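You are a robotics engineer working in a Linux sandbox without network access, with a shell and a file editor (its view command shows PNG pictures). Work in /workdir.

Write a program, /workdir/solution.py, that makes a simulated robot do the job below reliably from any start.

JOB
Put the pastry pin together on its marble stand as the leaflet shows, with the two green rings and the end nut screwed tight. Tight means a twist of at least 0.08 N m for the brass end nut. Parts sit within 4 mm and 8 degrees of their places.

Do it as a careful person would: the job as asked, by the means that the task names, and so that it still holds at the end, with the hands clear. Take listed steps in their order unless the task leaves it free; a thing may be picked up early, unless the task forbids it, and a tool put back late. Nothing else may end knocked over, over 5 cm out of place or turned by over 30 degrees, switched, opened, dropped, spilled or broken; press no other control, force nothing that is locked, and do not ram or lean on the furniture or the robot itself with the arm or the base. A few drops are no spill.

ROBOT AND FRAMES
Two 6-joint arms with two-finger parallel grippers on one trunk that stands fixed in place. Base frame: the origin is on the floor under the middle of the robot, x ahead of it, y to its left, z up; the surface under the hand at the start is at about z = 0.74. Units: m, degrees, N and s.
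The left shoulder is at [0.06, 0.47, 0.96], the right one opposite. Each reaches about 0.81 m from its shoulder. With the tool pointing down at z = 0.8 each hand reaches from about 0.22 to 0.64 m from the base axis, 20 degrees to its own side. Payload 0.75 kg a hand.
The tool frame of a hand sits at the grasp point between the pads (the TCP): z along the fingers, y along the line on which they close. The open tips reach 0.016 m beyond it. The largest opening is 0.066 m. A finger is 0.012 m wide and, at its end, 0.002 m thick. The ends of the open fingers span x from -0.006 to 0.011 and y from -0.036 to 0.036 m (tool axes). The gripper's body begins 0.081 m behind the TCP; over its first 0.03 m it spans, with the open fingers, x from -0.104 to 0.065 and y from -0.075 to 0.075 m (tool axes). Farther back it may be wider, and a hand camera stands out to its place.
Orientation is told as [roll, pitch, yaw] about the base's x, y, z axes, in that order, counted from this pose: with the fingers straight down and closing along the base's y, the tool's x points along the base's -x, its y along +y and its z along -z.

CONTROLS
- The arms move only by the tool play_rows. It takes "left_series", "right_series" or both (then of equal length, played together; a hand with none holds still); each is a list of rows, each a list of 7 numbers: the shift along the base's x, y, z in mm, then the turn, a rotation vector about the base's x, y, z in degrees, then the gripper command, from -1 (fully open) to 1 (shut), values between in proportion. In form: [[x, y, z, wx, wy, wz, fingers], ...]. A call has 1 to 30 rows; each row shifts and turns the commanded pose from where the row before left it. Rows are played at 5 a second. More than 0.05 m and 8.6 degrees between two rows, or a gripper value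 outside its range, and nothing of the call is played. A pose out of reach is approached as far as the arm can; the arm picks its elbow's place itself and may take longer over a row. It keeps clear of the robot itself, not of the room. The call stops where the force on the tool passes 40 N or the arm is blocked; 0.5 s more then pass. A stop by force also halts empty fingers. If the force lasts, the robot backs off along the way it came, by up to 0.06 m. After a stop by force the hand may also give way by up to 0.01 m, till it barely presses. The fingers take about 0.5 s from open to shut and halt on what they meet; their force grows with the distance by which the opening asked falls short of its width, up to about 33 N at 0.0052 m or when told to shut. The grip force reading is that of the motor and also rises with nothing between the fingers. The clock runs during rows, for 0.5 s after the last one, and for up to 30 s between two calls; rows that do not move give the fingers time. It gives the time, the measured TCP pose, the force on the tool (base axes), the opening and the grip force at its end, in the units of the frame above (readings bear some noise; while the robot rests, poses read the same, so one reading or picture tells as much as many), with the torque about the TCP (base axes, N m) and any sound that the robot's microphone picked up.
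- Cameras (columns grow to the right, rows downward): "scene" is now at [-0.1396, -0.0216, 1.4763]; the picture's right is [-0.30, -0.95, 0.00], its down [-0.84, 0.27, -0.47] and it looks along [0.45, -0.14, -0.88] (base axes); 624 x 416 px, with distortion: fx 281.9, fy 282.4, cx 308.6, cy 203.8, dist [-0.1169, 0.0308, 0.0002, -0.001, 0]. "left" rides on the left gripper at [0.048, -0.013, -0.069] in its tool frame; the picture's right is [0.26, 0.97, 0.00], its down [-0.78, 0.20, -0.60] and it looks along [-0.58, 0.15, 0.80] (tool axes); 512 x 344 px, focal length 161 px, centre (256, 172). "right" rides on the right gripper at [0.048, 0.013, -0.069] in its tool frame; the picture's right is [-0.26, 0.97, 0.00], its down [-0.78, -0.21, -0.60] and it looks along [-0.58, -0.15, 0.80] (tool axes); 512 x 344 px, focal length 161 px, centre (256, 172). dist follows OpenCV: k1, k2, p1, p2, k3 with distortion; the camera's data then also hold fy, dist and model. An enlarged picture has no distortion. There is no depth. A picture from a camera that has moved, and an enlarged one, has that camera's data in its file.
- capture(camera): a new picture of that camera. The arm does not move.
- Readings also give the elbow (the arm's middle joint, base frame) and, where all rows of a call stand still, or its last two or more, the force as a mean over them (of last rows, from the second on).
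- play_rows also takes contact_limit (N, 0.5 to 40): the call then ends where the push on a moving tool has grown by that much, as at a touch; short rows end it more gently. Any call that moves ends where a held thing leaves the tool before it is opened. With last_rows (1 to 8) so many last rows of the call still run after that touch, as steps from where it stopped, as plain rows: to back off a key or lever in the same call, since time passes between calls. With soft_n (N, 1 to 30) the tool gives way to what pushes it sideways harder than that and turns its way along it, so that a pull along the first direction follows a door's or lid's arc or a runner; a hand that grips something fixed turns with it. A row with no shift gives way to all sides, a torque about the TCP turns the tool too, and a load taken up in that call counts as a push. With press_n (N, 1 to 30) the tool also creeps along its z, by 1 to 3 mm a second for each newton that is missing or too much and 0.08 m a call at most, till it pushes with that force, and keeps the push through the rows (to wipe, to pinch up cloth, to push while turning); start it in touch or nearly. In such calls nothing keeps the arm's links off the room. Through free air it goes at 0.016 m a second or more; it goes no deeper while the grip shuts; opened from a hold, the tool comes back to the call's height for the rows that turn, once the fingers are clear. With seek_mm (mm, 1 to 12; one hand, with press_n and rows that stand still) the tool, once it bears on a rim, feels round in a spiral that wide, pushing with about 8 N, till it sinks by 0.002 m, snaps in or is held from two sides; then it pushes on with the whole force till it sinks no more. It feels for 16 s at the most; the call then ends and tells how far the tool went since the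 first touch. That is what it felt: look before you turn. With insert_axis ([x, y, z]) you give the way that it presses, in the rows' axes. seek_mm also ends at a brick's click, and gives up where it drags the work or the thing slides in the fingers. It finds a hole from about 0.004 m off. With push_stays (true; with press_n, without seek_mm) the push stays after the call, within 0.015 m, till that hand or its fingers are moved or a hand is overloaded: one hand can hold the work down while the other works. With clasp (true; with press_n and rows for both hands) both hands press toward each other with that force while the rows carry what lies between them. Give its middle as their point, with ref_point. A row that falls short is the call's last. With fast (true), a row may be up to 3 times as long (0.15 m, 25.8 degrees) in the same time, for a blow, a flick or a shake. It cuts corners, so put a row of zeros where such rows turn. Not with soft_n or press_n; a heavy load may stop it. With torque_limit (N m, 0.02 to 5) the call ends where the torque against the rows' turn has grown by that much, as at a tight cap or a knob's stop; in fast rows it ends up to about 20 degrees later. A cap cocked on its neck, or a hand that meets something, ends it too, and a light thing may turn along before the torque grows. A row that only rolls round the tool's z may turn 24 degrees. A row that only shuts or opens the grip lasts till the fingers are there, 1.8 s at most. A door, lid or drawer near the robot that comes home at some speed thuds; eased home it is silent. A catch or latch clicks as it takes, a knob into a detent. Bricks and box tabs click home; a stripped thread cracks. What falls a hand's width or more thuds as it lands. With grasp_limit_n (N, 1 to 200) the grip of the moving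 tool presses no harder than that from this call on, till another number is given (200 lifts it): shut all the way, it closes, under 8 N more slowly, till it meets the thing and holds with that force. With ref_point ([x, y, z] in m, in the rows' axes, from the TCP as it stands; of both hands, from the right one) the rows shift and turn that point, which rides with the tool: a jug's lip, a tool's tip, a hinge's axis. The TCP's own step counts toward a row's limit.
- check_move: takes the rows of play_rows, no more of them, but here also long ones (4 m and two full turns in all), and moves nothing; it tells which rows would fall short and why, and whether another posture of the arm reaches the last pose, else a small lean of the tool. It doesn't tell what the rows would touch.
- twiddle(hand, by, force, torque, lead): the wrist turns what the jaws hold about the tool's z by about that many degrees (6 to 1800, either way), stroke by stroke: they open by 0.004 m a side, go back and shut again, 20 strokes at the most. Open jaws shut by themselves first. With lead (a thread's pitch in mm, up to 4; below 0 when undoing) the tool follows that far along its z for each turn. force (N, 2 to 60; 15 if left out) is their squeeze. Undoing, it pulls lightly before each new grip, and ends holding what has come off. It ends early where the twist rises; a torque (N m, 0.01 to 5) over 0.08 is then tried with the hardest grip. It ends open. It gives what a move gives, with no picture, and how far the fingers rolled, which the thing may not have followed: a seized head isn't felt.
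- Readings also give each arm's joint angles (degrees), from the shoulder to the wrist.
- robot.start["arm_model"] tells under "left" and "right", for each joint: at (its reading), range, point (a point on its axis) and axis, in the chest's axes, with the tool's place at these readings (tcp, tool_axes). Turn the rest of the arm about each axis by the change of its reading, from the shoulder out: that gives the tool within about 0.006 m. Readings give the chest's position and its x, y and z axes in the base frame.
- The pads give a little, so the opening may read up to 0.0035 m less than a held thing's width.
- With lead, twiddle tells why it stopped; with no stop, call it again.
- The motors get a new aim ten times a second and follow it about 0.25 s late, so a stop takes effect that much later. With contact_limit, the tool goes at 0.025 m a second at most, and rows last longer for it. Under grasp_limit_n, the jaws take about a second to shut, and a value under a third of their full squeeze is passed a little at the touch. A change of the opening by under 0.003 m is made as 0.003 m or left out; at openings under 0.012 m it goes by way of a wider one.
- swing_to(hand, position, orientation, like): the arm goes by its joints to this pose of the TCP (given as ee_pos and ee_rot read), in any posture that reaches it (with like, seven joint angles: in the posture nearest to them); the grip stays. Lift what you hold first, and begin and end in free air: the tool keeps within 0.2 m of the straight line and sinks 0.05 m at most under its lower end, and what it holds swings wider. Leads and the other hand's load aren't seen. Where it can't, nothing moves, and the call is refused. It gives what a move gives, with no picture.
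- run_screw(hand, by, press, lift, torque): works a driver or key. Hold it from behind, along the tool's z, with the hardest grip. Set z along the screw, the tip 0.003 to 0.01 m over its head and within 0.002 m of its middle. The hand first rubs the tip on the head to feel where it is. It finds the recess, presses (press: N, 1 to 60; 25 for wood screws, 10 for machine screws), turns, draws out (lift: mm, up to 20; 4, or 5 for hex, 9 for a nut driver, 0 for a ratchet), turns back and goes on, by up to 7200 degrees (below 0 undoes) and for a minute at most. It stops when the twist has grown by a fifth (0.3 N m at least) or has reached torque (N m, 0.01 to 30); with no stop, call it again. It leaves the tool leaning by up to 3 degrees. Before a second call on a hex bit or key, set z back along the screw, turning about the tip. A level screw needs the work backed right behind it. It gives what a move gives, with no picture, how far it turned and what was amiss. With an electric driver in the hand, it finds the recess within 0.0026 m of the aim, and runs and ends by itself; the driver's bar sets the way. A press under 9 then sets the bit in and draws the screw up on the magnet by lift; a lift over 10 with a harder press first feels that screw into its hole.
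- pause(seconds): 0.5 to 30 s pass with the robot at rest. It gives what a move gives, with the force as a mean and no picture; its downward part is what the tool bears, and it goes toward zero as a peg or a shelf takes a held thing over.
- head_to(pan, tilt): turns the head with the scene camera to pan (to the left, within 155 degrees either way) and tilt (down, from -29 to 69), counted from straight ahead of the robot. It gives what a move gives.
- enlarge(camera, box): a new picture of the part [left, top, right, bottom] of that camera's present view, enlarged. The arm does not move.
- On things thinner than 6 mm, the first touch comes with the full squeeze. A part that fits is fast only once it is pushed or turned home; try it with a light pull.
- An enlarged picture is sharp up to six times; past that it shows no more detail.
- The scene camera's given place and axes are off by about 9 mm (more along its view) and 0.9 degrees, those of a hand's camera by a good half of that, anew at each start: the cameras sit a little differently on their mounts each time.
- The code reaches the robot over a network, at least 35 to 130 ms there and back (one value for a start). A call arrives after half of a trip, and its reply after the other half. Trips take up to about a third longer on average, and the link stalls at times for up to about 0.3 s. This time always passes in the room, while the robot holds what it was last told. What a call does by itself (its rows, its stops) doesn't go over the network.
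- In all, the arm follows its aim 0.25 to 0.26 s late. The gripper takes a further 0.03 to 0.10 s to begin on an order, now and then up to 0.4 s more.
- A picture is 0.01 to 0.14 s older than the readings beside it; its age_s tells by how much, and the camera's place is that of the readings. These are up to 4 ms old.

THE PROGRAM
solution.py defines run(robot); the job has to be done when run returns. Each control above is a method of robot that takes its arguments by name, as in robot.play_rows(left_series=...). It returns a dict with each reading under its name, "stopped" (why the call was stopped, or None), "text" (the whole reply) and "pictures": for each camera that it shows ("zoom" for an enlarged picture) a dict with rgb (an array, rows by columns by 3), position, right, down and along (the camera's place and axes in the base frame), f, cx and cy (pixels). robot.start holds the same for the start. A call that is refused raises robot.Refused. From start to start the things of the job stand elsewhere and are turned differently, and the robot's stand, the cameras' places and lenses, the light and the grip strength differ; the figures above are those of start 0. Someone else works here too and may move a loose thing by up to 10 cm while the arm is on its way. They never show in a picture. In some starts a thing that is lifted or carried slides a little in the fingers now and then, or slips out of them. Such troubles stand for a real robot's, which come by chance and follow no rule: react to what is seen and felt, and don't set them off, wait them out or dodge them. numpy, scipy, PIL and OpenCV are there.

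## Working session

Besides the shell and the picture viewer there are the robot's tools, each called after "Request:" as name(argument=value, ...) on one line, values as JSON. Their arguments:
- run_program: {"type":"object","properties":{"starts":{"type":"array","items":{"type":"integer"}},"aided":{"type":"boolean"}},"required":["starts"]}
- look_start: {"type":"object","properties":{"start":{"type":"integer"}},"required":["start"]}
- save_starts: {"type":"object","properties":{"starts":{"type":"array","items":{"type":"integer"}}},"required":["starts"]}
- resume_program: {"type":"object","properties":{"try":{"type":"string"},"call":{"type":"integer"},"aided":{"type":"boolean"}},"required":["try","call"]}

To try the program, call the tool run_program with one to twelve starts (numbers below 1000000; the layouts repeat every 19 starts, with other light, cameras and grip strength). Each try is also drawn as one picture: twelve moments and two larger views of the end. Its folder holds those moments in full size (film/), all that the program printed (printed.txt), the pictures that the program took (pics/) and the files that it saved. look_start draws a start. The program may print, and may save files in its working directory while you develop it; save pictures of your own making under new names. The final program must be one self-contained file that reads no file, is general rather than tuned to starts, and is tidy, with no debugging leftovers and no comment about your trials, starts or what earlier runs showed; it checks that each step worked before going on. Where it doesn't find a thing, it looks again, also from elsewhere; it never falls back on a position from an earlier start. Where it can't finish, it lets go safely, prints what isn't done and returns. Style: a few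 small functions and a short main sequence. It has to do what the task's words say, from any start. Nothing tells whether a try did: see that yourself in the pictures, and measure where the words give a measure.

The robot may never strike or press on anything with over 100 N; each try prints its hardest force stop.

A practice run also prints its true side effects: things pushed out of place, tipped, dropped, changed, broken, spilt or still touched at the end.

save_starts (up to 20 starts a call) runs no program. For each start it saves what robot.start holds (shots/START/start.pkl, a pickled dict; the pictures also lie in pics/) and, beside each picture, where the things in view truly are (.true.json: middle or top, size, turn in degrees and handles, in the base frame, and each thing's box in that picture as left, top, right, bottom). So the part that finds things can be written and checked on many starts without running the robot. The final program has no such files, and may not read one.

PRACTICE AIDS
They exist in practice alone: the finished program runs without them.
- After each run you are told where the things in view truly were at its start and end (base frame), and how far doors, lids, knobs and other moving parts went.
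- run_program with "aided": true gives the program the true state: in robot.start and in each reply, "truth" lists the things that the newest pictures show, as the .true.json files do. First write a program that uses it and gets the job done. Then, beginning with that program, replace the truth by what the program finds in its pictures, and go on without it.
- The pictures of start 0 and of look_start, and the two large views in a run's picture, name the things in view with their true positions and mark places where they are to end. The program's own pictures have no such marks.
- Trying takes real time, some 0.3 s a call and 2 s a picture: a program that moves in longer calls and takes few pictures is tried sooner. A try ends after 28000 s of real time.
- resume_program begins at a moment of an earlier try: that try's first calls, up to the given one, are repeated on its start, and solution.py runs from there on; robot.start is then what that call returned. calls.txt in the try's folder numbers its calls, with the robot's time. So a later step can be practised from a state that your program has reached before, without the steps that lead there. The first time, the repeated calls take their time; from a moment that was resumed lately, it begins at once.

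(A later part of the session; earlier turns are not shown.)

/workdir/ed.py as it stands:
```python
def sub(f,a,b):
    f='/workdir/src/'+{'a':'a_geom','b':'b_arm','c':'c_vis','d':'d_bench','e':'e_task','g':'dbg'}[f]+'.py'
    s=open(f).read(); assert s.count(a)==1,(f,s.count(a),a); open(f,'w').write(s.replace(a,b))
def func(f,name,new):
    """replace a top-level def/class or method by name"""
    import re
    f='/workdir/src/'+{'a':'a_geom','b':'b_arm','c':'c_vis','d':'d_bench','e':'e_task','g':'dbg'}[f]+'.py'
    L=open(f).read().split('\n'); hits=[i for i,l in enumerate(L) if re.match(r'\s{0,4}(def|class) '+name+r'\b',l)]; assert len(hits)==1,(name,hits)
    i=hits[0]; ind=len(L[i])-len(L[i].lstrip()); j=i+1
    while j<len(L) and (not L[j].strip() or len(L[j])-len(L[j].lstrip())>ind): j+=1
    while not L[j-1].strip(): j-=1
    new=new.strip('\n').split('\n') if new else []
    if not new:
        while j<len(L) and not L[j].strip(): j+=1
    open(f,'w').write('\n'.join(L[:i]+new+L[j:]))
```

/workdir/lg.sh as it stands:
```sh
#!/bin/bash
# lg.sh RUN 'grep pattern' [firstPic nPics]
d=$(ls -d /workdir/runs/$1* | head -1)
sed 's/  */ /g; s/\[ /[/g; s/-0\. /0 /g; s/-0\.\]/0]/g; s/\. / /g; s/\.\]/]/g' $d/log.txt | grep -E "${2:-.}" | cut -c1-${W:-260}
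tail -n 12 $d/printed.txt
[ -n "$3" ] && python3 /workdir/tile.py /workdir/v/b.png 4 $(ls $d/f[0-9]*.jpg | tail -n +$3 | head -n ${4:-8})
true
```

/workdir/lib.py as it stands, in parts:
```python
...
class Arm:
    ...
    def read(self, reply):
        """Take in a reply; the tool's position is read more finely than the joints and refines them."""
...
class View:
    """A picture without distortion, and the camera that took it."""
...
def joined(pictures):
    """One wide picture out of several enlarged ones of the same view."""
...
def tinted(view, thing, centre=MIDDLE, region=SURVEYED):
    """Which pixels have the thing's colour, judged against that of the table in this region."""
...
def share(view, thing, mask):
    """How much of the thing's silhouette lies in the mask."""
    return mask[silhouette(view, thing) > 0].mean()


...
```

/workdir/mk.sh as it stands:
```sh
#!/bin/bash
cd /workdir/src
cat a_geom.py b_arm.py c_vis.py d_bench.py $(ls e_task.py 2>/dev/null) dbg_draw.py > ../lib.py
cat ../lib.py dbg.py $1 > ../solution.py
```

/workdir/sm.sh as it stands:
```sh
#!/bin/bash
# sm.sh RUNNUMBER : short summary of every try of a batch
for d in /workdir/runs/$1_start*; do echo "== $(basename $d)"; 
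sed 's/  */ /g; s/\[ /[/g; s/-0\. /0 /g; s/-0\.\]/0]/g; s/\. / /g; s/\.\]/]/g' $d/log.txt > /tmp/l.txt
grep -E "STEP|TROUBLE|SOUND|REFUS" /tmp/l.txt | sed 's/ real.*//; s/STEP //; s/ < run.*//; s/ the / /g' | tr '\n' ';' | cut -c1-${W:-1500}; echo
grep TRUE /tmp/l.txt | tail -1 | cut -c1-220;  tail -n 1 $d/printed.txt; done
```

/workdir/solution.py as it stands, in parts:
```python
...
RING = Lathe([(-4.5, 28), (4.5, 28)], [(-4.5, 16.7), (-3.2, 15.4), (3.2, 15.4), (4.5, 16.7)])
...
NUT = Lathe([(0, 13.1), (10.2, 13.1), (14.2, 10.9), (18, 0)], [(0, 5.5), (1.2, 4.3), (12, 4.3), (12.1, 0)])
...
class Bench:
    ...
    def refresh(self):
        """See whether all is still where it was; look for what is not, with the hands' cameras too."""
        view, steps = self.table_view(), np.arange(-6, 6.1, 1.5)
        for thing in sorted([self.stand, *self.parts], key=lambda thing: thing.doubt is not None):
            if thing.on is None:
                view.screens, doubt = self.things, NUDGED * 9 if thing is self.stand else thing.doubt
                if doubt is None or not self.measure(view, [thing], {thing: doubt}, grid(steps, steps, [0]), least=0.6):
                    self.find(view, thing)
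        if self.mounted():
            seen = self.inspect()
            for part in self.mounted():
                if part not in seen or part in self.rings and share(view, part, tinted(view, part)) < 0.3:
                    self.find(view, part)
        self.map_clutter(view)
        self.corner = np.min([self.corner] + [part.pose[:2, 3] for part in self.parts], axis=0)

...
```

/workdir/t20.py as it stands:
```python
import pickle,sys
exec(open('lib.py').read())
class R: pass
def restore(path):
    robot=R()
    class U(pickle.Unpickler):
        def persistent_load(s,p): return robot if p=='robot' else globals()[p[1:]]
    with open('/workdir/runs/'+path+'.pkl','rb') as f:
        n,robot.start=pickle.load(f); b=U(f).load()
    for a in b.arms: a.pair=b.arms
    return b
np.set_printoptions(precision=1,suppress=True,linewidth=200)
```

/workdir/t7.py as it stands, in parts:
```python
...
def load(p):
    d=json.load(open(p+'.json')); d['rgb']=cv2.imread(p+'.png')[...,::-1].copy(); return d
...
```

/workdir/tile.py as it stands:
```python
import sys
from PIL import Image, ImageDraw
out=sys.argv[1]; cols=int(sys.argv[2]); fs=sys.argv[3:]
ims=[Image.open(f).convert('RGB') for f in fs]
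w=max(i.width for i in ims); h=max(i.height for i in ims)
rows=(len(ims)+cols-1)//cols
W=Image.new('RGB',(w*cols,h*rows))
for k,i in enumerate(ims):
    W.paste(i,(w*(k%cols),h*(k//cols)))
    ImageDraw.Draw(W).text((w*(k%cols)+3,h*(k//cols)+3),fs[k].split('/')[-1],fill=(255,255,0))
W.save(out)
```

```bash
cd /workdir && cat > t23.py <<'E'
import glob,re,os,json
exec(open('t20.py').read())
def pic(path):
    d=json.load(open(path[:-4]+'.json')); d['rgb']=cv2.imread(path)[...,::-1].copy(); return d
def test(ck,files,tag):
    b=restore(ck); P=[pic(f) for f in files]; v=View(b.head,joined(P))
    print(tag,[(t.name[-4:],round(float(share(v,t,tinted(v,t))),2)) for t in (b.nut,b.handle,*b.rings)])
for d in sorted(glob.glob('runs/05[457]_start*')):
    if 'together' not in open(d+'/printed.txt').read(): continue
    n=max(int(os.path.basename(f)[1:-4]) for f in glob.glob(d+'/c*.pkl'))
    test(d[5:]+f'/c{n}',sorted(glob.glob(d+'/pics/*_zoom.png'))[-3:-1],d[5:])
test('057_start1004/c520',[f'runs/056_start1004/pics/{k}_zoom.png' for k in (502,503)],'dropped nut, other tilt')
test('057_start1004/c520',[f'runs/056_start1004/pics/{k}_zoom.png' for k in (510,511)],'dropped nut')
E
python3 t23.py
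```

```text
054_start100 [(' nut', 0.36), ('ndle', 0.58), ('ring', 0.84), ('ring', 0.44)]
054_start110 [(' nut', 0.63), ('ndle', 0.8), ('ring', 0.57), ('ring', 0.87)]
054_start111 [(' nut', 0.69), ('ndle', 0.89), ('ring', 0.73), ('ring', 0.74)]
054_start125 [(' nut', 0.7), ('ndle', 0.49), ('ring', 0.69), ('ring', 0.76)]
054_start127 [(' nut', 0.76), ('ndle', 0.77), ('ring', 0.88), ('ring', 0.55)]
054_start200 [(' nut', 0.67), ('ndle', 0.59), ('ring', 0.81), ('ring', 0.56)]
054_start201 [(' nut', 0.74), ('ndle', 0.47), ('ring', 0.68), ('ring', 0.76)]
054_start202 [(' nut', 0.81), ('ndle', 0.36), ('ring', 0.63), ('ring', 0.91)]
054_start203 [(' nut', 0.78), ('ndle', 0.84), ('ring', 0.5), ('ring', 0.89)]
054_start204 [(' nut', 0.67), ('ndle', 0.85), ('ring', 0.78), ('ring', 0.61)]
054_start205 [(' nut', 0.66), ('ndle', 0.81), ('ring', 0.74), ('ring', 0.63)]
055_start108 [(' nut', 0.74), ('ndle', 0.79), ('ring', 0.54), ('ring', 0.87)]
055_start206 [(' nut', 0.66), ('ndle', 0.91), ('ring', 0.73), ('ring', 0.67)]
055_start207 [(' nut', 0.59), ('ndle', 0.82), ('ring', 0.73), ('ring', 0.45)]
055_start208 [(' nut', 0.74), ('ndle', 0.55), ('ring', 0.63), ('ring', 0.78)]
055_start209 [(' nut', 0.74), ('ndle', 0.55), ('ring', 0.61), ('ring', 0.84)]
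055_start210 [(' nut', 0.72), ('ndle', 0.67), ('ring', 0.56), ('ring', 0.9)]
055_start211 [(' nut', 0.7), ('ndle', 0.91), ('ring', 0.62), ('ring', 0.93)]
055_start212 [(' nut', 0.74), ('ndle', 0.66), ('ring', 0.9), ('ring', 0.55)]
055_start213 [(' nut', 0.74), ('ndle', 0.56), ('ring', 0.94), ('ring', 0.54)]
057_start1002 [(' nut', 0.68), ('ndle', 0.77), ('ring', 0.75), ('ring', 0.62)]
057_start1004 [(' nut', 0.7), ('ndle', 0.74), ('ring', 0.71), ('ring', 0.67)]
057_start1009 [(' nut', 0.7), ('ndle', 0.67), ('ring', 0.63), ('ring', 0.95)]
057_start1010 [(' nut', 0.76), ('ndle', 0.94), ('ring', 0.5), ('ring', 0.87)]
057_start1011 [(' nut', 0.75), ('ndle', 0.81), ('ring', 0.96), ('ring', 0.53)]
dropped nut, other tilt [(' nut', 0.14), ('ndle', 0.0), ('ring', 0.0), ('ring', 0.0)]
dropped nut [(' nut', 0.16), ('ndle', 0.66), ('ring', 0.76), ('ring', 0.66)]
```

```bash
cd /workdir && cat > e_tmp.py <<'E'
from ed import *
sub('d',"if part not in seen or part in self.rings and share(view, part, tinted(view, part)) < 0.3:","if part not in seen or part.shape in (RING, NUT) and share(view, part, tinted(view, part)) < 0.25:")
E
python3 e_tmp.py && ./mk.sh x_0.py && python3 -c "import ast;ast.parse(open('solution.py').read())"
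```

```text
(no output)
```

Request:
run_program(starts=[1004,1011,1010,1002,1009,215,216,217,218,219], aided=true)

```text
start 1004: the program ran to its end; ended at 1143 s after 552 calls; force stops 0; side effects: none; picture: runs/058_start1004/film.png
truly, at the start (base frame, m): marble pin stand middle [0.51, 0.004, 0.762], turned -92.0 degrees; pin barrel middle [0.422, -0.028, 0.781], turned -179.0 degrees; green gauge ring middle [0.526, -0.207, 0.744], turned -86.0 degrees; green gauge ring middle [0.359, -0.321, 0.744], turned -109.0 degrees; handled axle middle [0.355, -0.079, 0.766], turned 87.0 degrees; loose pin handle middle [0.449, 0.202, 0.775], turned -141.0 degrees; brass end nut middle [0.389, 0.168, 0.749], turned -24.0 degrees; orange gauge ring middle [0.525, -0.295, 0.744], turned -90.0 degrees; pastry pin leaflet middle [0.679, -0.075, 0.873], turned -90.0 degrees; notched rest middle [0.393, -0.079, 0.754], turned -89.0 degrees; tamarind ball middle [0.44, 0.267, 0.755], turned -97.0 degrees; orange gauge ring middle [0.525, 0.165, 0.744], turned -90.0 degrees; coconut tart middle [0.44, 0.343, 0.751], turned -97.0 degrees; coconut tart middle [0.525, 0.267, 0.751], turned -90.0 degrees
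truly, at the end (base frame, m): marble pin stand middle [0.511, 0.003, 0.762], turned -93.0 degrees; pin barrel middle [0.511, 0.003, 0.79], turned -3.0 degrees; green gauge ring middle [0.507, -0.082, 0.789], turned 177.0 degrees; green gauge ring middle [0.515, 0.087, 0.789], turned -3.0 degrees; handled axle middle [0.512, 0.008, 0.789], turned -3.0 degrees; loose pin handle middle [0.517, 0.129, 0.788], turned 177.0 degrees; brass end nut middle [0.52, 0.173, 0.789], turned 177.0 degrees; short divider middle [0.352, 0.525, 0.759], turned -90.0 degrees; short divider middle [0.381, 0.525, 0.759], turned -90.0 degrees; short divider middle [0.41, 0.525, 0.759], turned -90.0 degrees; long divider middle [0.439, 0.525, 0.759], turned -90.0 degrees; divider rack middle [0.41, 0.525, 0.747], turned -90.0 degrees; long divider middle [0.468, 0.525, 0.759], turned -90.0 degrees; coconut tart middle [0.44, 0.343, 0.751], turned -97.0 degrees; tamarind ball middle [0.44, 0.267, 0.755], turned -97.0 degrees; coconut drop middle [0.525, 0.343, 0.754], turned -90.0 degrees
The pin is together; the nut took a twist of 0.15 N m.

start 1011: the program ran to its end; ended at 1106 s after 531 calls; force stops 0; side effects: none; picture: runs/058_start1011/film.png
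truly, at the start (base frame, m): marble pin stand middle [0.528, -0.12, 0.762], turned -90.0 degrees; pin barrel middle [0.445, -0.04, 0.781], turned -179.0 degrees; green gauge ring middle [0.519, -0.259, 0.744], turned -95.0 degrees; green gauge ring middle [0.423, -0.333, 0.744], turned 150.0 degrees; handled axle middle [0.378, -0.092, 0.766], turned 87.0 degrees; loose pin handle middle [0.361, 0.119, 0.775], turned -73.0 degrees; brass end nut middle [0.384, 0.19, 0.749], turned 117.0 degrees; orange gauge ring middle [0.525, -0.345, 0.744], turned -90.0 degrees; notched rest middle [0.416, -0.091, 0.754], turned -89.0 degrees; tamarind ball middle [0.44, 0.217, 0.755], turned -97.0 degrees; orange gauge ring middle [0.525, 0.115, 0.744], turned -90.0 degrees; coconut tart middle [0.44, 0.293, 0.751], turned -97.0 degrees; coconut tart middle [0.525, 0.217, 0.751], turned -90.0 degrees; pastry pin leaflet middle [0.684, -0.068, 0.873], turned -91.0 degrees
truly, at the end (base frame, m): marble pin stand middle [0.538, -0.044, 0.762], turned -91.0 degrees; pin barrel middle [0.538, -0.044, 0.79], turned -1.0 degrees; green gauge ring middle [0.535, -0.129, 0.789], turned 179.0 degrees; green gauge ring middle [0.539, 0.04, 0.789], turned -1.0 degrees; handled axle middle [0.538, -0.04, 0.789], turned -1.0 degrees; loose pin handle middle [0.541, 0.081, 0.788], turned -1.0 degrees; brass end nut middle [0.542, 0.125, 0.789], turned 179.0 degrees; short divider middle [0.352, 0.475, 0.759], turned -90.0 degrees; short divider middle [0.381, 0.475, 0.759], turned -90.0 degrees; short divider middle [0.41, 0.475, 0.759], turned -90.0 degrees; long divider middle [0.439, 0.475, 0.759], turned -90.0 degrees; divider rack middle [0.41, 0.475, 0.747], turned -90.0 degrees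; long divider middle [0.468, 0.475, 0.759], turned -90.0 degrees; pink coconut square middle [0.44, 0.657, 0.754], turned -97.0 degrees; coconut tart middle [0.44, 0.293, 0.751], turned -97.0 degrees; orange gauge ring middle [0.525, -0.345, 0.744], turned -90.0 degrees
While trying to calibrate the right arm: the right hand does not see the stand and the barrel.
The pin is together; the nut took a twist of 0.28 N m.

start 1010: the program ran to its end; ended at 1263 s after 644 calls; force stops 0; side effects: none; picture: runs/058_start1010/film.png
truly, at the start (base frame, m): marble pin stand middle [0.518, -0.02, 0.762], turned -82.0 degrees; pin barrel middle [0.412, -0.05, 0.781], turned -174.0 degrees; green gauge ring middle [0.495, -0.184, 0.744], turned -103.0 degrees; green gauge ring middle [0.413, -0.327, 0.744], turned -175.0 degrees; handled axle middle [0.35, -0.107, 0.766], turned 92.0 degrees; loose pin handle middle [0.411, 0.181, 0.775], turned 99.0 degrees; brass end nut middle [0.394, 0.128, 0.749], turned -16.0 degrees; notched rest middle [0.387, -0.103, 0.754], turned -84.0 degrees; orange gauge ring middle [0.525, -0.295, 0.744], turned -90.0 degrees; tamarind ball middle [0.44, 0.267, 0.755], turned -97.0 degrees; orange gauge ring middle [0.525, 0.165, 0.744], turned -90.0 degrees; coconut tart middle [0.525, 0.267, 0.751], turned -90.0 degrees; coconut tart middle [0.44, 0.343, 0.751], turned -97.0 degrees; pastry pin leaflet middle [0.72, -0.055, 0.873], turned -101.0 degrees; coconut drop middle [0.525, 0.343, 0.754], turned -90.0 degrees; pink coconut square middle [0.61, 0.267, 0.754], turned -83.0 degrees
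truly, at the end (base frame, m): marble pin stand middle [0.519, -0.02, 0.762], turned -80.0 degrees; pin barrel middle [0.519, -0.022, 0.79], turned 10.0 degrees; green gauge ring middle [0.505, 0.062, 0.789], turned -170.0 degrees; green gauge ring middle [0.534, -0.105, 0.789], turned -170.0 degrees; handled axle middle [0.518, -0.017, 0.789], turned -170.0 degrees; loose pin handle middle [0.497, 0.103, 0.788], turned -170.0 degrees; brass end nut middle [0.49, 0.146, 0.789], turned -170.0 degrees; short divider middle [0.352, 0.525, 0.759], turned -90.0 degrees; short divider middle [0.381, 0.525, 0.759], turned -90.0 degrees; short divider middle [0.41, 0.525, 0.759], turned -90.0 degrees; long divider middle [0.439, 0.525, 0.759], turned -90.0 degrees; divider rack middle [0.41, 0.525, 0.747], turned -90.0 degrees; long divider middle [0.468, 0.525, 0.759], turned -90.0 degrees; coconut tart middle [0.44, 0.343, 0.751], turned -97.0 degrees; tamarind ball middle [0.44, 0.267, 0.755], turned -97.0 degrees; coconut drop middle [0.525, 0.343, 0.754], turned -90.0 degrees
While trying to screw the nut tight: the left arm was stopped: stopped in row 7 (left hand): the held thing left the tool; the commanded pose is now the measured one.
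While trying to screw the nut tight: the left arm was stopped: stopped in row 7 (left hand): the held thing left the tool; the commanded pose is now the measured one.
The pin is together; the nut took a twist of 0.25 N m.

start 1002: the program ran to its end; ended at 1235 s after 620 calls; force stops 0; side effects: none; picture: runs/058_start1002/film.png
truly, at the start (base frame, m): marble pin stand middle [0.466, 0.027, 0.762], turned -84.0 degrees; pin barrel middle [0.362, 0.078, 0.781], turned -177.0 degrees; green gauge ring middle [0.409, -0.093, 0.744], turned -85.0 degrees; green gauge ring middle [0.35, -0.197, 0.744], turned 74.0 degrees; handled axle middle [0.296, 0.026, 0.766], turned 88.0 degrees; loose pin handle middle [0.305, 0.294, 0.775], turned -99.0 degrees; brass end nut middle [0.427, 0.156, 0.749], turned 10.0 degrees; orange gauge ring middle [0.475, -0.195, 0.744], turned -90.0 degrees; orange gauge ring middle [0.475, 0.265, 0.744], turned -90.0 degrees; notched rest middle [0.334, 0.027, 0.754], turned -88.0 degrees; tamarind ball middle [0.39, 0.367, 0.755], turned -97.0 degrees; coconut tart middle [0.475, 0.367, 0.751], turned -90.0 degrees; coconut tart middle [0.39, 0.443, 0.751], turned -97.0 degrees; pink coconut square middle [0.56, 0.367, 0.754], turned -83.0 degrees; coconut drop middle [0.475, 0.443, 0.754], turned -90.0 degrees; pastry pin leaflet middle [0.665, 0.051, 0.873], turned -81.0 degrees
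truly, at the end (base frame, m): marble pin stand middle [0.466, 0.027, 0.762], turned -84.0 degrees; pin barrel middle [0.466, 0.026, 0.79], turned 6.0 degrees; green gauge ring middle [0.475, -0.058, 0.789], turned -174.0 degrees; green gauge ring middle [0.458, 0.111, 0.789], turned 6.0 degrees; handled axle middle [0.466, 0.031, 0.789], turned -174.0 degrees; loose pin handle middle [0.454, 0.151, 0.788], turned 5.0 degrees; brass end nut middle [0.449, 0.195, 0.789], turned 6.0 degrees; coconut tart middle [0.39, 0.443, 0.751], turned -97.0 degrees; tamarind ball middle [0.39, 0.367, 0.755], turned -97.0 degrees; short divider middle [0.302, 0.625, 0.759], turned -90.0 degrees; short divider middle [0.331, 0.625, 0.759], turned -90.0 degrees; short divider middle [0.36, 0.625, 0.759], turned -90.0 degrees; coconut drop middle [0.475, 0.443, 0.754], turned -90.0 degrees; long divider middle [0.389, 0.625, 0.759], turned -90.0 degrees; divider rack middle [0.36, 0.625, 0.747], turned -90.0 degrees; long divider middle [0.418, 0.625, 0.759], turned -90.0 degrees
While trying to lay the barrel on the stand: the left hand does not see the stand.
While trying to lay the barrel on the stand: the left hand does not see the stand.
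While trying to lay the barrel on the stand: the left hand does not see the stand.
The pin is together; the nut took a twist of 0.17 N m.

start 1009: the program ran to its end; ended at 1166 s after 586 calls; force stops 0; side effects: none; picture: runs/058_start1009/film.png
truly, at the start (base frame, m): marble pin stand middle [0.457, -0.104, 0.762], turned -94.0 degrees; pin barrel middle [0.375, -0.084, 0.781], turned 179.0 degrees; green gauge ring middle [0.46, -0.235, 0.744], turned 11.0 degrees; green gauge ring middle [0.309, -0.351, 0.744], turned 93.0 degrees; handled axle middle [0.305, -0.132, 0.766], turned 84.0 degrees; loose pin handle middle [0.385, 0.137, 0.775], turned 126.0 degrees; brass end nut middle [0.467, 0.003, 0.749], turned -133.0 degrees; orange gauge ring middle [0.475, 0.115, 0.744], turned -90.0 degrees; tamarind ball middle [0.39, 0.217, 0.755], turned -97.0 degrees; notched rest middle [0.343, -0.133, 0.754], turned -92.0 degrees; coconut tart middle [0.475, 0.217, 0.751], turned -90.0 degrees; coconut tart middle [0.39, 0.293, 0.751], turned -97.0 degrees; orange gauge ring middle [0.475, -0.345, 0.744], turned -90.0 degrees; pink coconut square middle [0.56, 0.217, 0.754], turned -83.0 degrees; pastry pin leaflet middle [0.623, -0.112, 0.873], turned -90.0 degrees; coconut drop middle [0.475, 0.293, 0.754], turned -90.0 degrees
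truly, at the end (base frame, m): marble pin stand middle [0.457, -0.104, 0.762], turned -94.0 degrees; pin barrel middle [0.457, -0.106, 0.79], turned -4.0 degrees; green gauge ring middle [0.451, -0.191, 0.789], turned 176.0 degrees; green gauge ring middle [0.464, -0.022, 0.789], turned -4.0 degrees; handled axle middle [0.458, -0.101, 0.789], turned -4.0 degrees; loose pin handle middle [0.467, 0.019, 0.788], turned 176.0 degrees; brass end nut middle [0.47, 0.063, 0.789], turned 176.0 degrees; short divider middle [0.302, 0.475, 0.759], turned -90.0 degrees; short divider middle [0.331, 0.475, 0.759], turned -90.0 degrees; short divider middle [0.36, 0.475, 0.759], turned -90.0 degrees; long divider middle [0.389, 0.475, 0.759], turned -90.0 degrees; divider rack middle [0.36, 0.475, 0.747], turned -90.0 degrees; long divider middle [0.418, 0.475, 0.759], turned -90.0 degrees; coconut tart middle [0.39, 0.293, 0.751], turned -97.0 degrees; pink coconut square middle [0.39, 0.657, 0.754], turned -97.0 degrees; orange gauge ring middle [0.475, -0.345, 0.744], turned -90.0 degrees
While trying to fit the axle: the axle is not seen in the hand.
The pin is together; the nut took a twist of 0.20 N m.

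start 215: the program ran to its end; ended at 1029 s after 540 calls; force stops 0; side effects: none; picture: runs/058_start215/film.png
truly, at the start (base frame, m): marble pin stand middle [0.525, -0.062, 0.762], turned -88.0 degrees; pin barrel middle [0.418, -0.014, 0.781], turned -174.0 degrees; green gauge ring middle [0.531, -0.194, 0.744], turned 112.0 degrees; green gauge ring middle [0.39, -0.302, 0.744], turned 111.0 degrees; handled axle middle [0.355, -0.071, 0.766], turned 92.0 degrees; loose pin handle middle [0.529, 0.069, 0.775], turned -8.0 degrees; brass end nut middle [0.446, 0.137, 0.749], turned -76.0 degrees; notched rest middle [0.393, -0.067, 0.754], turned -84.0 degrees; orange gauge ring middle [0.525, 0.165, 0.744], turned -90.0 degrees; tamarind ball middle [0.44, 0.267, 0.755], turned -97.0 degrees; orange gauge ring middle [0.525, -0.295, 0.744], turned -90.0 degrees; coconut tart middle [0.525, 0.267, 0.751], turned -90.0 degrees; coconut tart middle [0.44, 0.343, 0.751], turned -97.0 degrees; coconut drop middle [0.525, 0.343, 0.754], turned -90.0 degrees; pink coconut square middle [0.61, 0.267, 0.754], turned -83.0 degrees; pastry pin leaflet middle [0.71, -0.07, 0.873], turned -96.0 degrees
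truly, at the end (base frame, m): marble pin stand middle [0.525, -0.062, 0.762], turned -88.0 degrees; pin barrel middle [0.525, -0.059, 0.79], turned 2.0 degrees; green gauge ring middle [0.531, -0.194, 0.744], turned 112.0 degrees; green gauge ring middle [0.523, 0.026, 0.789], turned -178.0 degrees; handled axle middle [0.354, -0.071, 0.766], turned 23.0 degrees; loose pin handle middle [0.364, 0.209, 0.756], turned -27.0 degrees; brass end nut middle [0.446, 0.137, 0.749], turned -76.0 degrees; short divider middle [0.352, 0.525, 0.759], turned -90.0 degrees; short divider middle [0.381, 0.525, 0.759], turned -90.0 degrees; short divider middle [0.41, 0.525, 0.759], turned -90.0 degrees; long divider middle [0.439, 0.525, 0.759], turned -90.0 degrees; divider rack middle [0.41, 0.525, 0.747], turned -90.0 degrees; long divider middle [0.468, 0.525, 0.759], turned -90.0 degrees; coconut tart middle [0.44, 0.343, 0.751], turned -97.0 degrees; tamarind ball middle [0.44, 0.267, 0.755], turned -97.0 degrees; coconut drop middle [0.525, 0.343, 0.754], turned -90.0 degrees
While trying to move the loose handle aside: the loose handle is not found.
While trying to move the loose handle aside: the way to the loose handle is blocked.
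While trying to move the loose handle aside: the loose handle is not found.
While trying to move the loose handle aside: the way to the loose handle is blocked.
While trying to move the loose handle aside: the way to the loose handle is blocked.
While trying to move the loose handle aside: the way to the loose handle is blocked.
While trying to move the loose handle aside: the way to the loose handle is blocked.
While trying to move the loose handle aside: the way to the loose handle is blocked.
While trying to move the loose handle aside: the way to the loose handle is blocked.
While trying to move the loose handle aside: the way to the loose handle is blocked.
While trying to move the loose handle aside: the way to the loose handle is blocked.
While trying to move the loose handle aside: the loose handle is not where it was.
Not done: move the loose handle aside, and the steps after it.

start 216: the program ran to its end; ended at 1508 s after 782 calls; force stops 0; side effects: none; picture: runs/058_start216/film.png
truly, at the start (base frame, m): marble pin stand middle [0.449, -0.035, 0.762], turned -90.0 degrees; pin barrel middle [0.365, 0.005, 0.781], turned 178.0 degrees; green gauge ring middle [0.427, -0.16, 0.744], turned -85.0 degrees; green gauge ring middle [0.332, -0.27, 0.744], turned 126.0 degrees; handled axle middle [0.295, -0.042, 0.766], turned 84.0 degrees; loose pin handle middle [0.482, 0.133, 0.775], turned -54.0 degrees; brass end nut middle [0.395, 0.188, 0.749], turned 94.0 degrees; notched rest middle [0.333, -0.043, 0.754], turned -92.0 degrees; orange gauge ring middle [0.475, 0.215, 0.744], turned -90.0 degrees; tamarind ball middle [0.39, 0.317, 0.755], turned -97.0 degrees; coconut tart middle [0.475, 0.317, 0.751], turned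 -90.0 degrees; coconut tart middle [0.39, 0.393, 0.751], turned -97.0 degrees; pastry pin leaflet middle [0.671, 0.026, 0.873], turned -84.0 degrees; pink coconut square middle [0.56, 0.317, 0.754], turned -83.0 degrees; orange gauge ring middle [0.475, -0.245, 0.744], turned -90.0 degrees; coconut drop middle [0.475, 0.393, 0.754], turned -90.0 degrees
truly, at the end (base frame, m): marble pin stand middle [0.45, -0.035, 0.762], turned -90.0 degrees; pin barrel middle [0.45, -0.035, 0.79], turned 0.0 degrees; green gauge ring middle [0.45, -0.12, 0.789], turned 0.0 degrees; green gauge ring middle [0.451, 0.049, 0.789], turned 0.0 degrees; handled axle middle [0.45, -0.03, 0.789], turned 0.0 degrees; loose pin handle middle [0.451, 0.091, 0.788], turned 0.0 degrees; brass end nut middle [0.451, 0.135, 0.789], turned 180.0 degrees; short divider middle [0.302, 0.575, 0.759], turned -90.0 degrees; short divider middle [0.331, 0.575, 0.759], turned -90.0 degrees; short divider middle [0.36, 0.575, 0.759], turned -90.0 degrees; long divider middle [0.389, 0.575, 0.759], turned -90.0 degrees; coconut tart middle [0.39, 0.393, 0.751], turned -97.0 degrees; divider rack middle [0.36, 0.575, 0.747], turned -90.0 degrees; long divider middle [0.418, 0.575, 0.759], turned -90.0 degrees; tamarind ball middle [0.39, 0.317, 0.755], turned -97.0 degrees; coconut drop middle [0.475, 0.393, 0.754], turned -90.0 degrees
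While trying to lay the barrel on the stand: the right hand does not see the stand.
While trying to lay the barrel on the stand: the right hand does not see the stand.
While trying to lay the barrel on the stand: the right hand does not see the stand.
While trying to lay the barrel on the stand: the right hand does not see the stand.
While trying to lay the barrel on the stand: the right hand does not see the stand.
While trying to lay the barrel on the stand: the right hand does not see the stand.
While trying to lay the barrel on the stand: the right hand does not see the stand.
While trying to lay the barrel on the stand: the right hand does not see the stand.
The pin is together; the nut took a twist of 0.16 N m.

start 217: the program ran to its end; ended at 987 s after 493 calls; force stops 0; side effects: none; picture: runs/058_start217/film.png
truly, at the start (base frame, m): marble pin stand middle [0.458, -0.037, 0.762], turned -75.0 degrees; pin barrel middle [0.363, 0.006, 0.781], turned 178.0 degrees; green gauge ring middle [0.448, 0.096, 0.744], turned 131.0 degrees; green gauge ring middle [0.377, -0.261, 0.744], turned -125.0 degrees; handled axle middle [0.293, -0.04, 0.766], turned 83.0 degrees; loose pin handle middle [0.369, 0.222, 0.775], turned 52.0 degrees; brass end nut middle [0.295, 0.281, 0.749], turned -131.0 degrees; notched rest middle [0.331, -0.042, 0.754], turned -93.0 degrees; orange gauge ring middle [0.475, -0.245, 0.744], turned -90.0 degrees; orange gauge ring middle [0.475, 0.215, 0.744], turned -90.0 degrees; tamarind ball middle [0.39, 0.317, 0.755], turned -97.0 degrees; coconut tart middle [0.475, 0.317, 0.751], turned -90.0 degrees; pastry pin leaflet middle [0.648, -0.034, 0.873], turned -83.0 degrees; coconut tart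 middle [0.39, 0.393, 0.751], turned -97.0 degrees; pink coconut square middle [0.56, 0.317, 0.754], turned -83.0 degrees; coconut drop middle [0.475, 0.393, 0.754], turned -90.0 degrees
truly, at the end (base frame, m): marble pin stand middle [0.458, -0.037, 0.762], turned -75.0 degrees; pin barrel middle [0.458, -0.037, 0.79], turned 15.0 degrees; green gauge ring middle [0.436, 0.045, 0.789], turned 15.0 degrees; green gauge ring middle [0.48, -0.119, 0.789], turned 15.0 degrees; handled axle middle [0.457, -0.032, 0.789], turned 12.0 degrees; loose pin handle middle [0.425, 0.085, 0.788], turned -165.0 degrees; brass end nut middle [0.414, 0.127, 0.789], turned -165.0 degrees; short divider middle [0.302, 0.575, 0.759], turned -90.0 degrees; short divider middle [0.331, 0.575, 0.759], turned -90.0 degrees; short divider middle [0.36, 0.575, 0.759], turned -90.0 degrees; coconut tart middle [0.39, 0.393, 0.751], turned -97.0 degrees; long divider middle [0.389, 0.575, 0.759], turned -90.0 degrees; divider rack middle [0.36, 0.575, 0.747], turned -90.0 degrees; long divider middle [0.418, 0.575, 0.759], turned -90.0 degrees; tamarind ball middle [0.39, 0.317, 0.755], turned -97.0 degrees; coconut drop middle [0.475, 0.393, 0.754], turned -90.0 degrees
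The pin is together; the nut took a twist of 0.19 N m.

start 218: the program ran to its end; ended at 1081 s after 541 calls; force stops 0; side effects: none; picture: runs/058_start218/film.png
truly, at the start (base frame, m): marble pin stand middle [0.516, -0.008, 0.762], turned -85.0 degrees; pin barrel middle [0.417, 0.009, 0.781], turned -175.0 degrees; green gauge ring middle [0.499, -0.126, 0.744], turned -97.0 degrees; green gauge ring middle [0.393, -0.278, 0.744], turned 77.0 degrees; handled axle middle [0.354, -0.047, 0.766], turned 91.0 degrees; loose pin handle middle [0.364, 0.245, 0.775], turned -80.0 degrees; brass end nut middle [0.551, 0.133, 0.749], turned 3.0 degrees; notched rest middle [0.391, -0.043, 0.754], turned -85.0 degrees; tamarind ball middle [0.44, 0.317, 0.755], turned -97.0 degrees; orange gauge ring middle [0.525, 0.215, 0.744], turned -90.0 degrees; coconut tart middle [0.525, 0.317, 0.751], turned -90.0 degrees; coconut tart middle [0.44, 0.393, 0.751], turned -97.0 degrees; orange gauge ring middle [0.525, -0.245, 0.744], turned -90.0 degrees; coconut drop middle [0.525, 0.393, 0.754], turned -90.0 degrees; pink coconut square middle [0.61, 0.317, 0.754], turned -83.0 degrees; pastry pin leaflet middle [0.699, -0.006, 0.873], turned -92.0 degrees
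truly, at the end (base frame, m): marble pin stand middle [0.515, -0.008, 0.762], turned -86.0 degrees; pin barrel middle [0.515, -0.006, 0.79], turned 4.0 degrees; green gauge ring middle [0.521, -0.09, 0.789], turned -175.0 degrees; green gauge ring middle [0.508, 0.078, 0.789], turned -176.0 degrees; handled axle middle [0.515, -0.001, 0.789], turned -176.0 degrees; loose pin handle middle [0.505, 0.12, 0.788], turned 5.0 degrees; brass end nut middle [0.502, 0.164, 0.789], turned 4.0 degrees; short divider middle [0.352, 0.575, 0.759], turned -90.0 degrees; short divider middle [0.381, 0.575, 0.759], turned -90.0 degrees; short divider middle [0.41, 0.575, 0.759], turned -90.0 degrees; coconut tart middle [0.44, 0.393, 0.751], turned -97.0 degrees; long divider middle [0.439, 0.575, 0.759], turned -90.0 degrees; divider rack middle [0.41, 0.575, 0.747], turned -90.0 degrees; long divider middle [0.468, 0.575, 0.759], turned -90.0 degrees; tamarind ball middle [0.44, 0.317, 0.755], turned -97.0 degrees; coconut drop middle [0.525, 0.393, 0.754], turned -90.0 degrees
The pin is together; the nut took a twist of 0.16 N m.

start 219: the program ran to its end; ended at 1133 s after 575 calls; force stops 0; side effects: none; picture: runs/058_start219/film.png
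truly, at the start (base frame, m): marble pin stand middle [0.478, 0.08, 0.762], turned -90.0 degrees; pin barrel middle [0.379, 0.14, 0.781], turned -177.0 degrees; green gauge ring middle [0.519, -0.072, 0.744], turned 97.0 degrees; green gauge ring middle [0.36, -0.176, 0.744], turned 152.0 degrees; handled axle middle [0.314, 0.087, 0.766], turned 89.0 degrees; loose pin handle middle [0.396, 0.306, 0.775], turned -25.0 degrees; brass end nut middle [0.502, 0.253, 0.749], turned -170.0 degrees; notched rest middle [0.352, 0.089, 0.754], turned -87.0 degrees; orange gauge ring middle [0.475, 0.315, 0.744], turned -90.0 degrees; tamarind ball middle [0.39, 0.417, 0.755], turned -97.0 degrees; coconut tart middle [0.475, 0.417, 0.751], turned -90.0 degrees; coconut tart middle [0.39, 0.493, 0.751], turned -97.0 degrees; pink coconut square middle [0.56, 0.417, 0.754], turned -83.0 degrees; pastry pin leaflet middle [0.673, 0.09, 0.873], turned -88.0 degrees; coconut drop middle [0.475, 0.493, 0.754], turned -90.0 degrees; orange gauge ring middle [0.475, -0.145, 0.744], turned -90.0 degrees
truly, at the end (base frame, m): marble pin stand middle [0.479, 0.08, 0.762], turned -89.0 degrees; pin barrel middle [0.479, 0.08, 0.79], turned -14.0 degrees; green gauge ring middle [0.48, -0.005, 0.789], turned 1.0 degrees; green gauge ring middle [0.477, 0.164, 0.789], turned -179.0 degrees; handled axle middle [0.478, 0.084, 0.789], turned 2.0 degrees; loose pin handle middle [0.476, 0.205, 0.788], turned -179.0 degrees; brass end nut middle [0.476, 0.249, 0.789], turned -179.0 degrees; coconut tart middle [0.39, 0.493, 0.751], turned -97.0 degrees; tamarind ball middle [0.39, 0.417, 0.755], turned -97.0 degrees; coconut drop middle [0.475, 0.493, 0.754], turned -90.0 degrees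; coconut tart middle [0.475, 0.417, 0.751], turned -90.0 degrees; short divider middle [0.302, 0.675, 0.759], turned -90.0 degrees; short divider middle [0.331, 0.675, 0.759], turned -90.0 degrees; short divider middle [0.36, 0.675, 0.759], turned -90.0 degrees; long divider middle [0.389, 0.675, 0.759], turned -90.0 degrees; divider rack middle [0.36, 0.675, 0.747], turned -90.0 degrees
The pin is together; the nut took a twist of 0.24 N m.
```

```bash
cd /workdir; W=700 ./sm.sh 058 | cut -c1-900; echo; W=170 ./lg.sh 058_start215 'STEP|TROUBLE|search|COURSE|SOUND|TRUE|settle' | awk '/\[4[0-9]\]/{f=1} f' | head -70
```

```text
== 058_start1002
[13] calibrate left arm;[32] calibrate right arm;[51] move end nut aside;[72] lay barrel on stand;[82] TROUBLE left hand does not see stand @ see_pin < lay_barrel;[97] lay barrel on stand;[111] TROUBLE left hand does not see stand @ see_pin < lay_barrel;[125] lay barrel on stand;[137] TROUBLE left hand does not see stand @ see_pin < lay_barrel;[152] lay barrel on stand;[182] fit left ring;[249] fit right ring;[294] fit axle;[358] fit loose handle;[407] screw nut tight;[598] centre barrel;[620] None;

[620] TRUE [0.466, 0.027, 0.762] 96.0 | barrel [0 0 -1] t90 | green [0 -1 -85] t90 | green [-1 -1 84] t90 | axle [0 -1 4] t90 | loose [-1 -2 125] t90 | brass [-1 -1 169] t90
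The pin is together; the nut took a twist of 0.17 N m.
== 058_start1004
[13] calibrate left arm;[30] calibrate right arm;[47] move loose handle aside;[70] lay barrel on stand;[100] fit left ring;[159] fit right ring;[200] fit axle;[265] fit loose handle;[325] screw nut tight;[528] centre barrel;[552] None;

[552] TRUE [0.511, 0.003, 0.762] 87.0 | barrel [0 0 0] t90 | green [0 -1 -85] t90 | green [0 -1 84] t90 | axle [-1 -1 5] t90 | loose [1 -2 126] t90 | brass [0 -1 170] t90
The pin is together; the nut took a twist of 0.15 N m.
== 058_start1009
[13] calibrate left arm;[33] calibrate right arm;[50] move loose handle aside;[71] move end nut aside;[93] lay barrel on stand;[121] fit left ring;[193] fit right ring;[241] fit axle;[267] TROUBLE axle is not seen in hand @ see_load < see_axle < line_up < insert_axle < fit_axle;[287] fit axle;[357] fit loose handle;[414] screw nut tight;[586] None;

[586] TRUE [0.457, -0.104, 0.762] 86.0 | barrel [0 0 -2] t90 | green [0 -1 -87] t90 | green [-1 -1 82] t90 | axle [-1 -1 3] t90 | loose [-1 -2 123] t90 | brass [-1 -1 168] t90
The pin is together; the nut took a twist of 0.20 N m.
== 058_start1010
[13] calibrate left arm;[31] calibrate right arm;[49] move loose handle aside;[71] lay barrel on stand;[97] fit left ring;[158] fit right ring;[217] fit axle;[279] fit loose handle;[329] screw nut tight;[357] TROUBLE left arm was stopped: stopped in row 7 (left hand): held thing left tool; commanded pose is now measured one @ play < follow < line < line < pick < fetch;[376] screw nut tight;[403] TROUBLE left arm was stopped: stopped in row 7 (left hand): held thing left tool; commanded pose is now measured one @ play < follow < line < line < pick < fetch;[423] screw nut tight;[644] None;

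[644] TRUE [0.519, -0.02, 0.762] 100.0 | barrel [0 0 -2] t90 | green [0 -1 83] t90 | green [0 -1 -86] t90 | axle [0 -1 3] t90 | loose [0 -2 125] t90 | brass [0 -1 169] t90
The pin is together; the nut took a twist of 0.25 N m.
== 058_start1011
[13] calibrate left arm;[31] calibrate right arm;[44] TROUBLE right hand does not see stand and barrel @ calibrate_joints;[53] calibrate right arm;[73] lay barrel on stand;[101] fit left ring;[161] fit right ring;[204] fit axle;[269] fit loose handle;[328] screw nut tight;[531] None;

[531] TRUE [0.538, -0.044, 0.762] 89.0 | barrel [0 0 0] t90 | green [2 -1 -85] t90 | green [0 -1 84] t90 | axle [0 -1 4] t90 | loose [-1 -2 125] t90 | brass [-1 -1 169] t90
The pin is together; the nut took a twist of 0.28 N m.
== 058_start215
[13] calibrate left arm;[30] calibrate right arm;[48] move loose handle aside;[69] lay barrel on stand;[103] fit left ring;[165] move loose handle aside;[191] move loose handle aside;[214] move loose handle aside;[236] move loose handle aside;[260] move loose handle aside;[285] move loose handle aside;[309] move loose handle aside;[332] TROUBLE loose handle is not found @ find < refresh;[338] move loose handle aside;[362] move loose handle aside;[371] TROUBLE way to loose handle is blocked @ grasp < pick < move_aside;[381] TROUBLE loose handle is not found @ find < refresh;[387] move loose handle aside;[396] TROUBLE way to loose handle is blocked @ grasp < pick < move_aside;[406] move loose 

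[533] TRUE [0.525, -0.062, 0.762] 92.0 | barrel [0 0 3] t90 | green [-1 -46 -132] t0 | green [-1 -1 88] t90 | axle [171 -24 -3] t90 | loose [151 -34 276] t96 | brass [72 -41 202] t0
Not done: move the loose handle aside, and the steps after it.
== 058_start216
[13] calibrate left arm;[30] calibrate right arm;[47] move loose handle aside;[68] move end nut aside;[89] lay barrel on stand;[104] TROUBLE right hand does not see stand @ see_pin < lay_barrel;[120] lay barrel on stand;[132] TROUBLE right hand does not see stand @ see_pin < lay_barrel;[147] lay barrel on stand;[164] TROUBLE right hand does not see stand @ see_pin < lay_barrel;[179] lay barrel on stand;[192] TROUBLE right hand does not see stand @ see_pin < lay_barrel;[208] lay barrel on stand;[221] TROUBLE right hand does not see stand @ see_pin < lay_barrel;[236] lay barrel on stand;[250] TROUBLE right hand does not see stand @ see_pin < lay_barrel;[265] lay barrel on stand;[281] TROUBLE r

[782] TRUE [0.45, -0.035, 0.762] 90.0 | barrel [0 0 0] t90 | green [0 -1 -85] t90 | green [-1 -1 84] t90 | axle [0 -1 5] t90 | loose [-1 -2 126] t90 | brass [-1 -1 170] t90
The pin is together; the nut took a twist of 0.16 N m.
== 058_start217
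[13] calibrate left arm;[31] calibrate right arm;[48] move loose handle aside;[73] lay barrel on stand;[105] fit left ring;[147] fit right ring;[205] fit axle;[272] fit loose handle;[321] screw nut tight;[493] None;

[493] TRUE [0.458, -0.037, 0.762] 105.0 | barrel [0 0 0] t90 | green [0 -1 85] t90 | green [0 -1 -85] t90 | axle [0 -1 5] t90 | loose [0 -2 126] t90 | brass [0 -1 170] t90
The pin is together; the nut took a twist of 0.19 N m.
== 058_start218
[13] calibrate left arm;[31] calibrate right arm;[49] move end nut aside;[71] lay barrel on stand;[98] fit left ring;[159] fit right ring;[206] fit axle;[270] fit loose handle;[318] screw nut tight;[518] centre barrel;[541] None;

[541] TRUE [0.515, -0.008, 0.762] 94.0 | barrel [0 0 2] t90 | green [0 -1 -82] t90 | green [1 -1 86] t90 | axle [0 -1 7] t90 | loose [1 -2 128] t90 | brass [1 -1 172] t90
The pin is together; the nut took a twist of 0.16 N m.
== 058_start219
[13] calibrate left arm;[30] calibrate right arm;[49] move loose handle aside;[69] move end nut aside;[92] lay barrel on stand;[117] fit left ring;[180] fit right ring;[229] fit axle;[305] fit loose handle;[374] screw nut tight;[575] None;

[575] TRUE [0.479, 0.08, 0.762] 91.0 | barrel [0 0 0] t90 | green [0 -1 -85] t90 | green [1 -1 84] t90 | axle [1 -1 4] t90 | loose [1 -2 125] t90 | brass [0 -1 169] t90
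The pin is together; the nut took a twist of 0.24 N m.

[48] TRUE [0.525, -0.062, 0.762] 92.0 | barrel [105 -9 52] t90 | green [-1 -46 -132] t0 | green [143 -46 -235] t0 | axle [170 -24 -3] t90 | loose [-9 -15 131] t0 | brass 
[48] STEP move the loose handle aside real 188s
[49] COURSE left loose handle cost 1.4 spin 270 pen 0
[52] settle left [0.9 -0.3 2.1]0.5
[54] settle left [0 0.4 0 ]0.2
[56] COURSE left table cost 1.1 spin 270 pen 0
[59] settle left [1.2 2.8 1.8]0.5 [-0.2 0.6 0.8]0.4
[68] search scene loose handle True [370.96 194.77 739.99] [0 0 1]
[69] TRUE [0.525, -0.062, 0.762] 92.0 | barrel [105 -9 52] t90 | green [-1 -46 -132] t0 | green [143 -46 -235] t0 | axle [170 -24 -3] t90 | loose [143 -15 276] t0 | brass
[69] STEP lay the barrel on the stand real 220s
[69] COURSE right stand cost 1.1 spin 60 pen 0
[70] COURSE right barrel cost 1.1 spin 70 pen 0
[74] settle right [1 -2.7 0.3]0.2
[79] settle right [1 1.8 2.1]0.1 [2.6 -1.7 1.7]0.4 [-0.9 2.4 3.2]0.4 [0.5 0.5 0.9]0.5
[87] settle right [0.9 -1.1 0.9]0.2 [0.4 -0.2 2.1]0.2 [1.2 0.7 2.5]0.4 [0.1 0 0.2]0.2
[91] settle right [1.3 0.1 -1 ]0.1 [-0.3 0.8 -1.3]0.3 [0.4 0.5 0.7]0.2
[103] TRUE [0.525, -0.062, 0.762] 92.0 | barrel [0 0 3] t90 | green [-1 -46 -132] t0 | green [143 -46 -235] t0 | axle [171 -24 -3] t90 | loose [143 -15 276] t0 | brass [7
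[103] STEP fit the left ring real 263s
[104] COURSE right green ring cost 1.9 spin 250 pen 0
[107] settle right [0.7 -0.1 2.5]0.1
[109] settle right [-0.1 0.4 0.6]0.1
[119] settle left [8.1 5.9 7.9]1.1 [2.6 2.7 4.4]0.6 [0.6 0.8 2.1]0.2
[123] settle left [3.2 0.4 1.2]0.8 [-0.1 -0.9 2.8]0.3 [-0.7 0.5 -0.5]0.3
[130] COURSE left pin cost 8.0 spin 270 pen 0
[132] COURSE right barrel cost 1.3 spin 260 pen 0.0
[138] settle right [-2 -0.7 2.8]0.3 [0.3 0.3 5 ]0.6 [-0.4 0.8 0.4]0.4
[145] settle left [1.8 -0.1 0.3]0.4 [0.8 0.1 1.3]0.2 [0.2 -0.5 1.6]0.2 [0.1 -0.1 -0.6]0.2
[147] settle left [0.2 0.8 -0.5]0.4
[149] settle left [-0.2 -0.1 -0.7]0.4
[163] search scene loose handle True [375.04 178.46 758.99] [-0.11 -0.99 -0.1 ]
[165] TRUE [0.525, -0.062, 0.762] 92.0 | barrel [0 0 3] t90 | green [-1 -46 -132] t0 | green [-1 -1 88] t90 | axle [171 -24 -3] t90 | loose [144 -34 225] t96 | brass [72 
[165] STEP move the loose handle aside real 387s
[166] COURSE left loose handle cost 1.6 spin 260 pen 0
[169] settle left [-0.6 0.7 0.9]0.3
[174] settle left [1.6 -1.2 -0.7]0.2 [2.3 -0.4 0.3]0.3 [1.4 0.2 0.1]0.2 [0.5 0.2 0.2]0.2
[176] COURSE left table cost 1.1 spin 250 pen 0
[180] settle left [-0.9 0.3 2.1]0.4 [-0.5 1.8 1.4]0.2 [-1.7 0.7 0.4]0.3
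[189] search scene loose handle True [391.12 372.63 758.6 ] [-0.59 -0.8 -0.1 ]
[191] TRUE [0.525, -0.062, 0.762] 92.0 | barrel [0 0 3] t90 | green [-1 -46 -132] t0 | green [-1 -1 88] t90 | axle [171 -24 -3] t90 | loose [140 -34 426] t96 | brass [72 
[191] STEP move the loose handle aside real 433s
[192] COURSE left loose handle cost 1.1 spin 250 pen 0
[195] settle left [-0.5 -0.1 0.1]0.3
[199] settle left [-1.2 0.6 -2.7]0.2 [-1.2 0.7 -2.7]0.2 [-1.3 0.7 -2.6]0.2
[201] COURSE left table cost 1.2 spin 250 pen 0
[203] settle left [0.4 -0.3 -1.5]0.6
[212] search scene loose handle True [354.67 281.19 758.23] [-0.48 -0.87 -0.11]
[214] TRUE [0.525, -0.062, 0.762] 92.0 | barrel [0 0 3] t90 | green [-1 -46 -132] t0 | green [-1 -1 88] t90 | axle [171 -24 -3] t90 | loose [176 -34 332] t96 | brass [72 
[214] STEP move the loose handle aside real 472s
[215] COURSE left loose handle cost 5.5 spin 270 pen 0
[218] settle left [-0.2 -2.1 0.7]0.3
[221] settle left [-0.5 -0.2 -1.4]0.4 [0.2 1.1 -0.6]0.3
[223] COURSE left table cost 4.1 spin 290 pen 0
[225] settle left [0.4 0.8 1.2]0.3
[234] search scene loose handle True [397.81 289.72 758.2 ] [-0.64 -0.76 -0.1 ]
[236] TRUE [0.525, -0.062, 0.762] 92.0 | barrel [0 0 3] t90 | green [-1 -46 -132] t0 | green [-1 -1 88] t90 | axle [171 -24 -3] t90 | loose [137 -34 344] t96 | brass [72 
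[236] STEP move the loose handle aside real 511s
[237] COURSE left loose handle cost 1.2 spin 250 pen 0
[240] settle left [-0.6 -1.5 1.3]0.5
[244] settle left [-2.4 0.6 -2.9]0.3 [-2.3 0.5 -2.9]0.4 [-2.3 0.5 -2.9]0.4
[246] COURSE left table cost 1.1 spin 250 pen 0
[249] settle left [2.1 -1.2 0.1]0.6 [0 -0.3 0.9]0.1
[258] search scene loose handle True [382.45 372.04 758.66] [-0.61 -0.79 -0.11]
[260] TRUE [0.525, -0.062, 0.762] 92.0 | barrel [0 0 3] t90 | green [-1 -46 -132] t0 | green [-1 -1 88] t90 | axle [171 -24 -3] t90 | loose [149 -35 425] t96 | brass [72 
[260] STEP move the loose handle aside real 549s
[261] COURSE left loose handle cost 1.1 spin 250 pen 0
[264] settle left [-0.5 0.5 0.2]0.5
[268] settle left [-0.7 1.4 -3.4]0.2 [-0.7 1.3 -3.3]0.5 [-1 1.5 -3.3]0.2
[270] COURSE left table cost 1.1 spin 250 pen 0
[274] settle left [0.6 0.1 2.3]0.4 [0.9 -1.2 2.8]0.4 [-0.4 -0.3 0.3]0.1
[283] search scene loose handle True [377.68 378.35 758.31] [-0.55 -0.83 -0.1 ]
```

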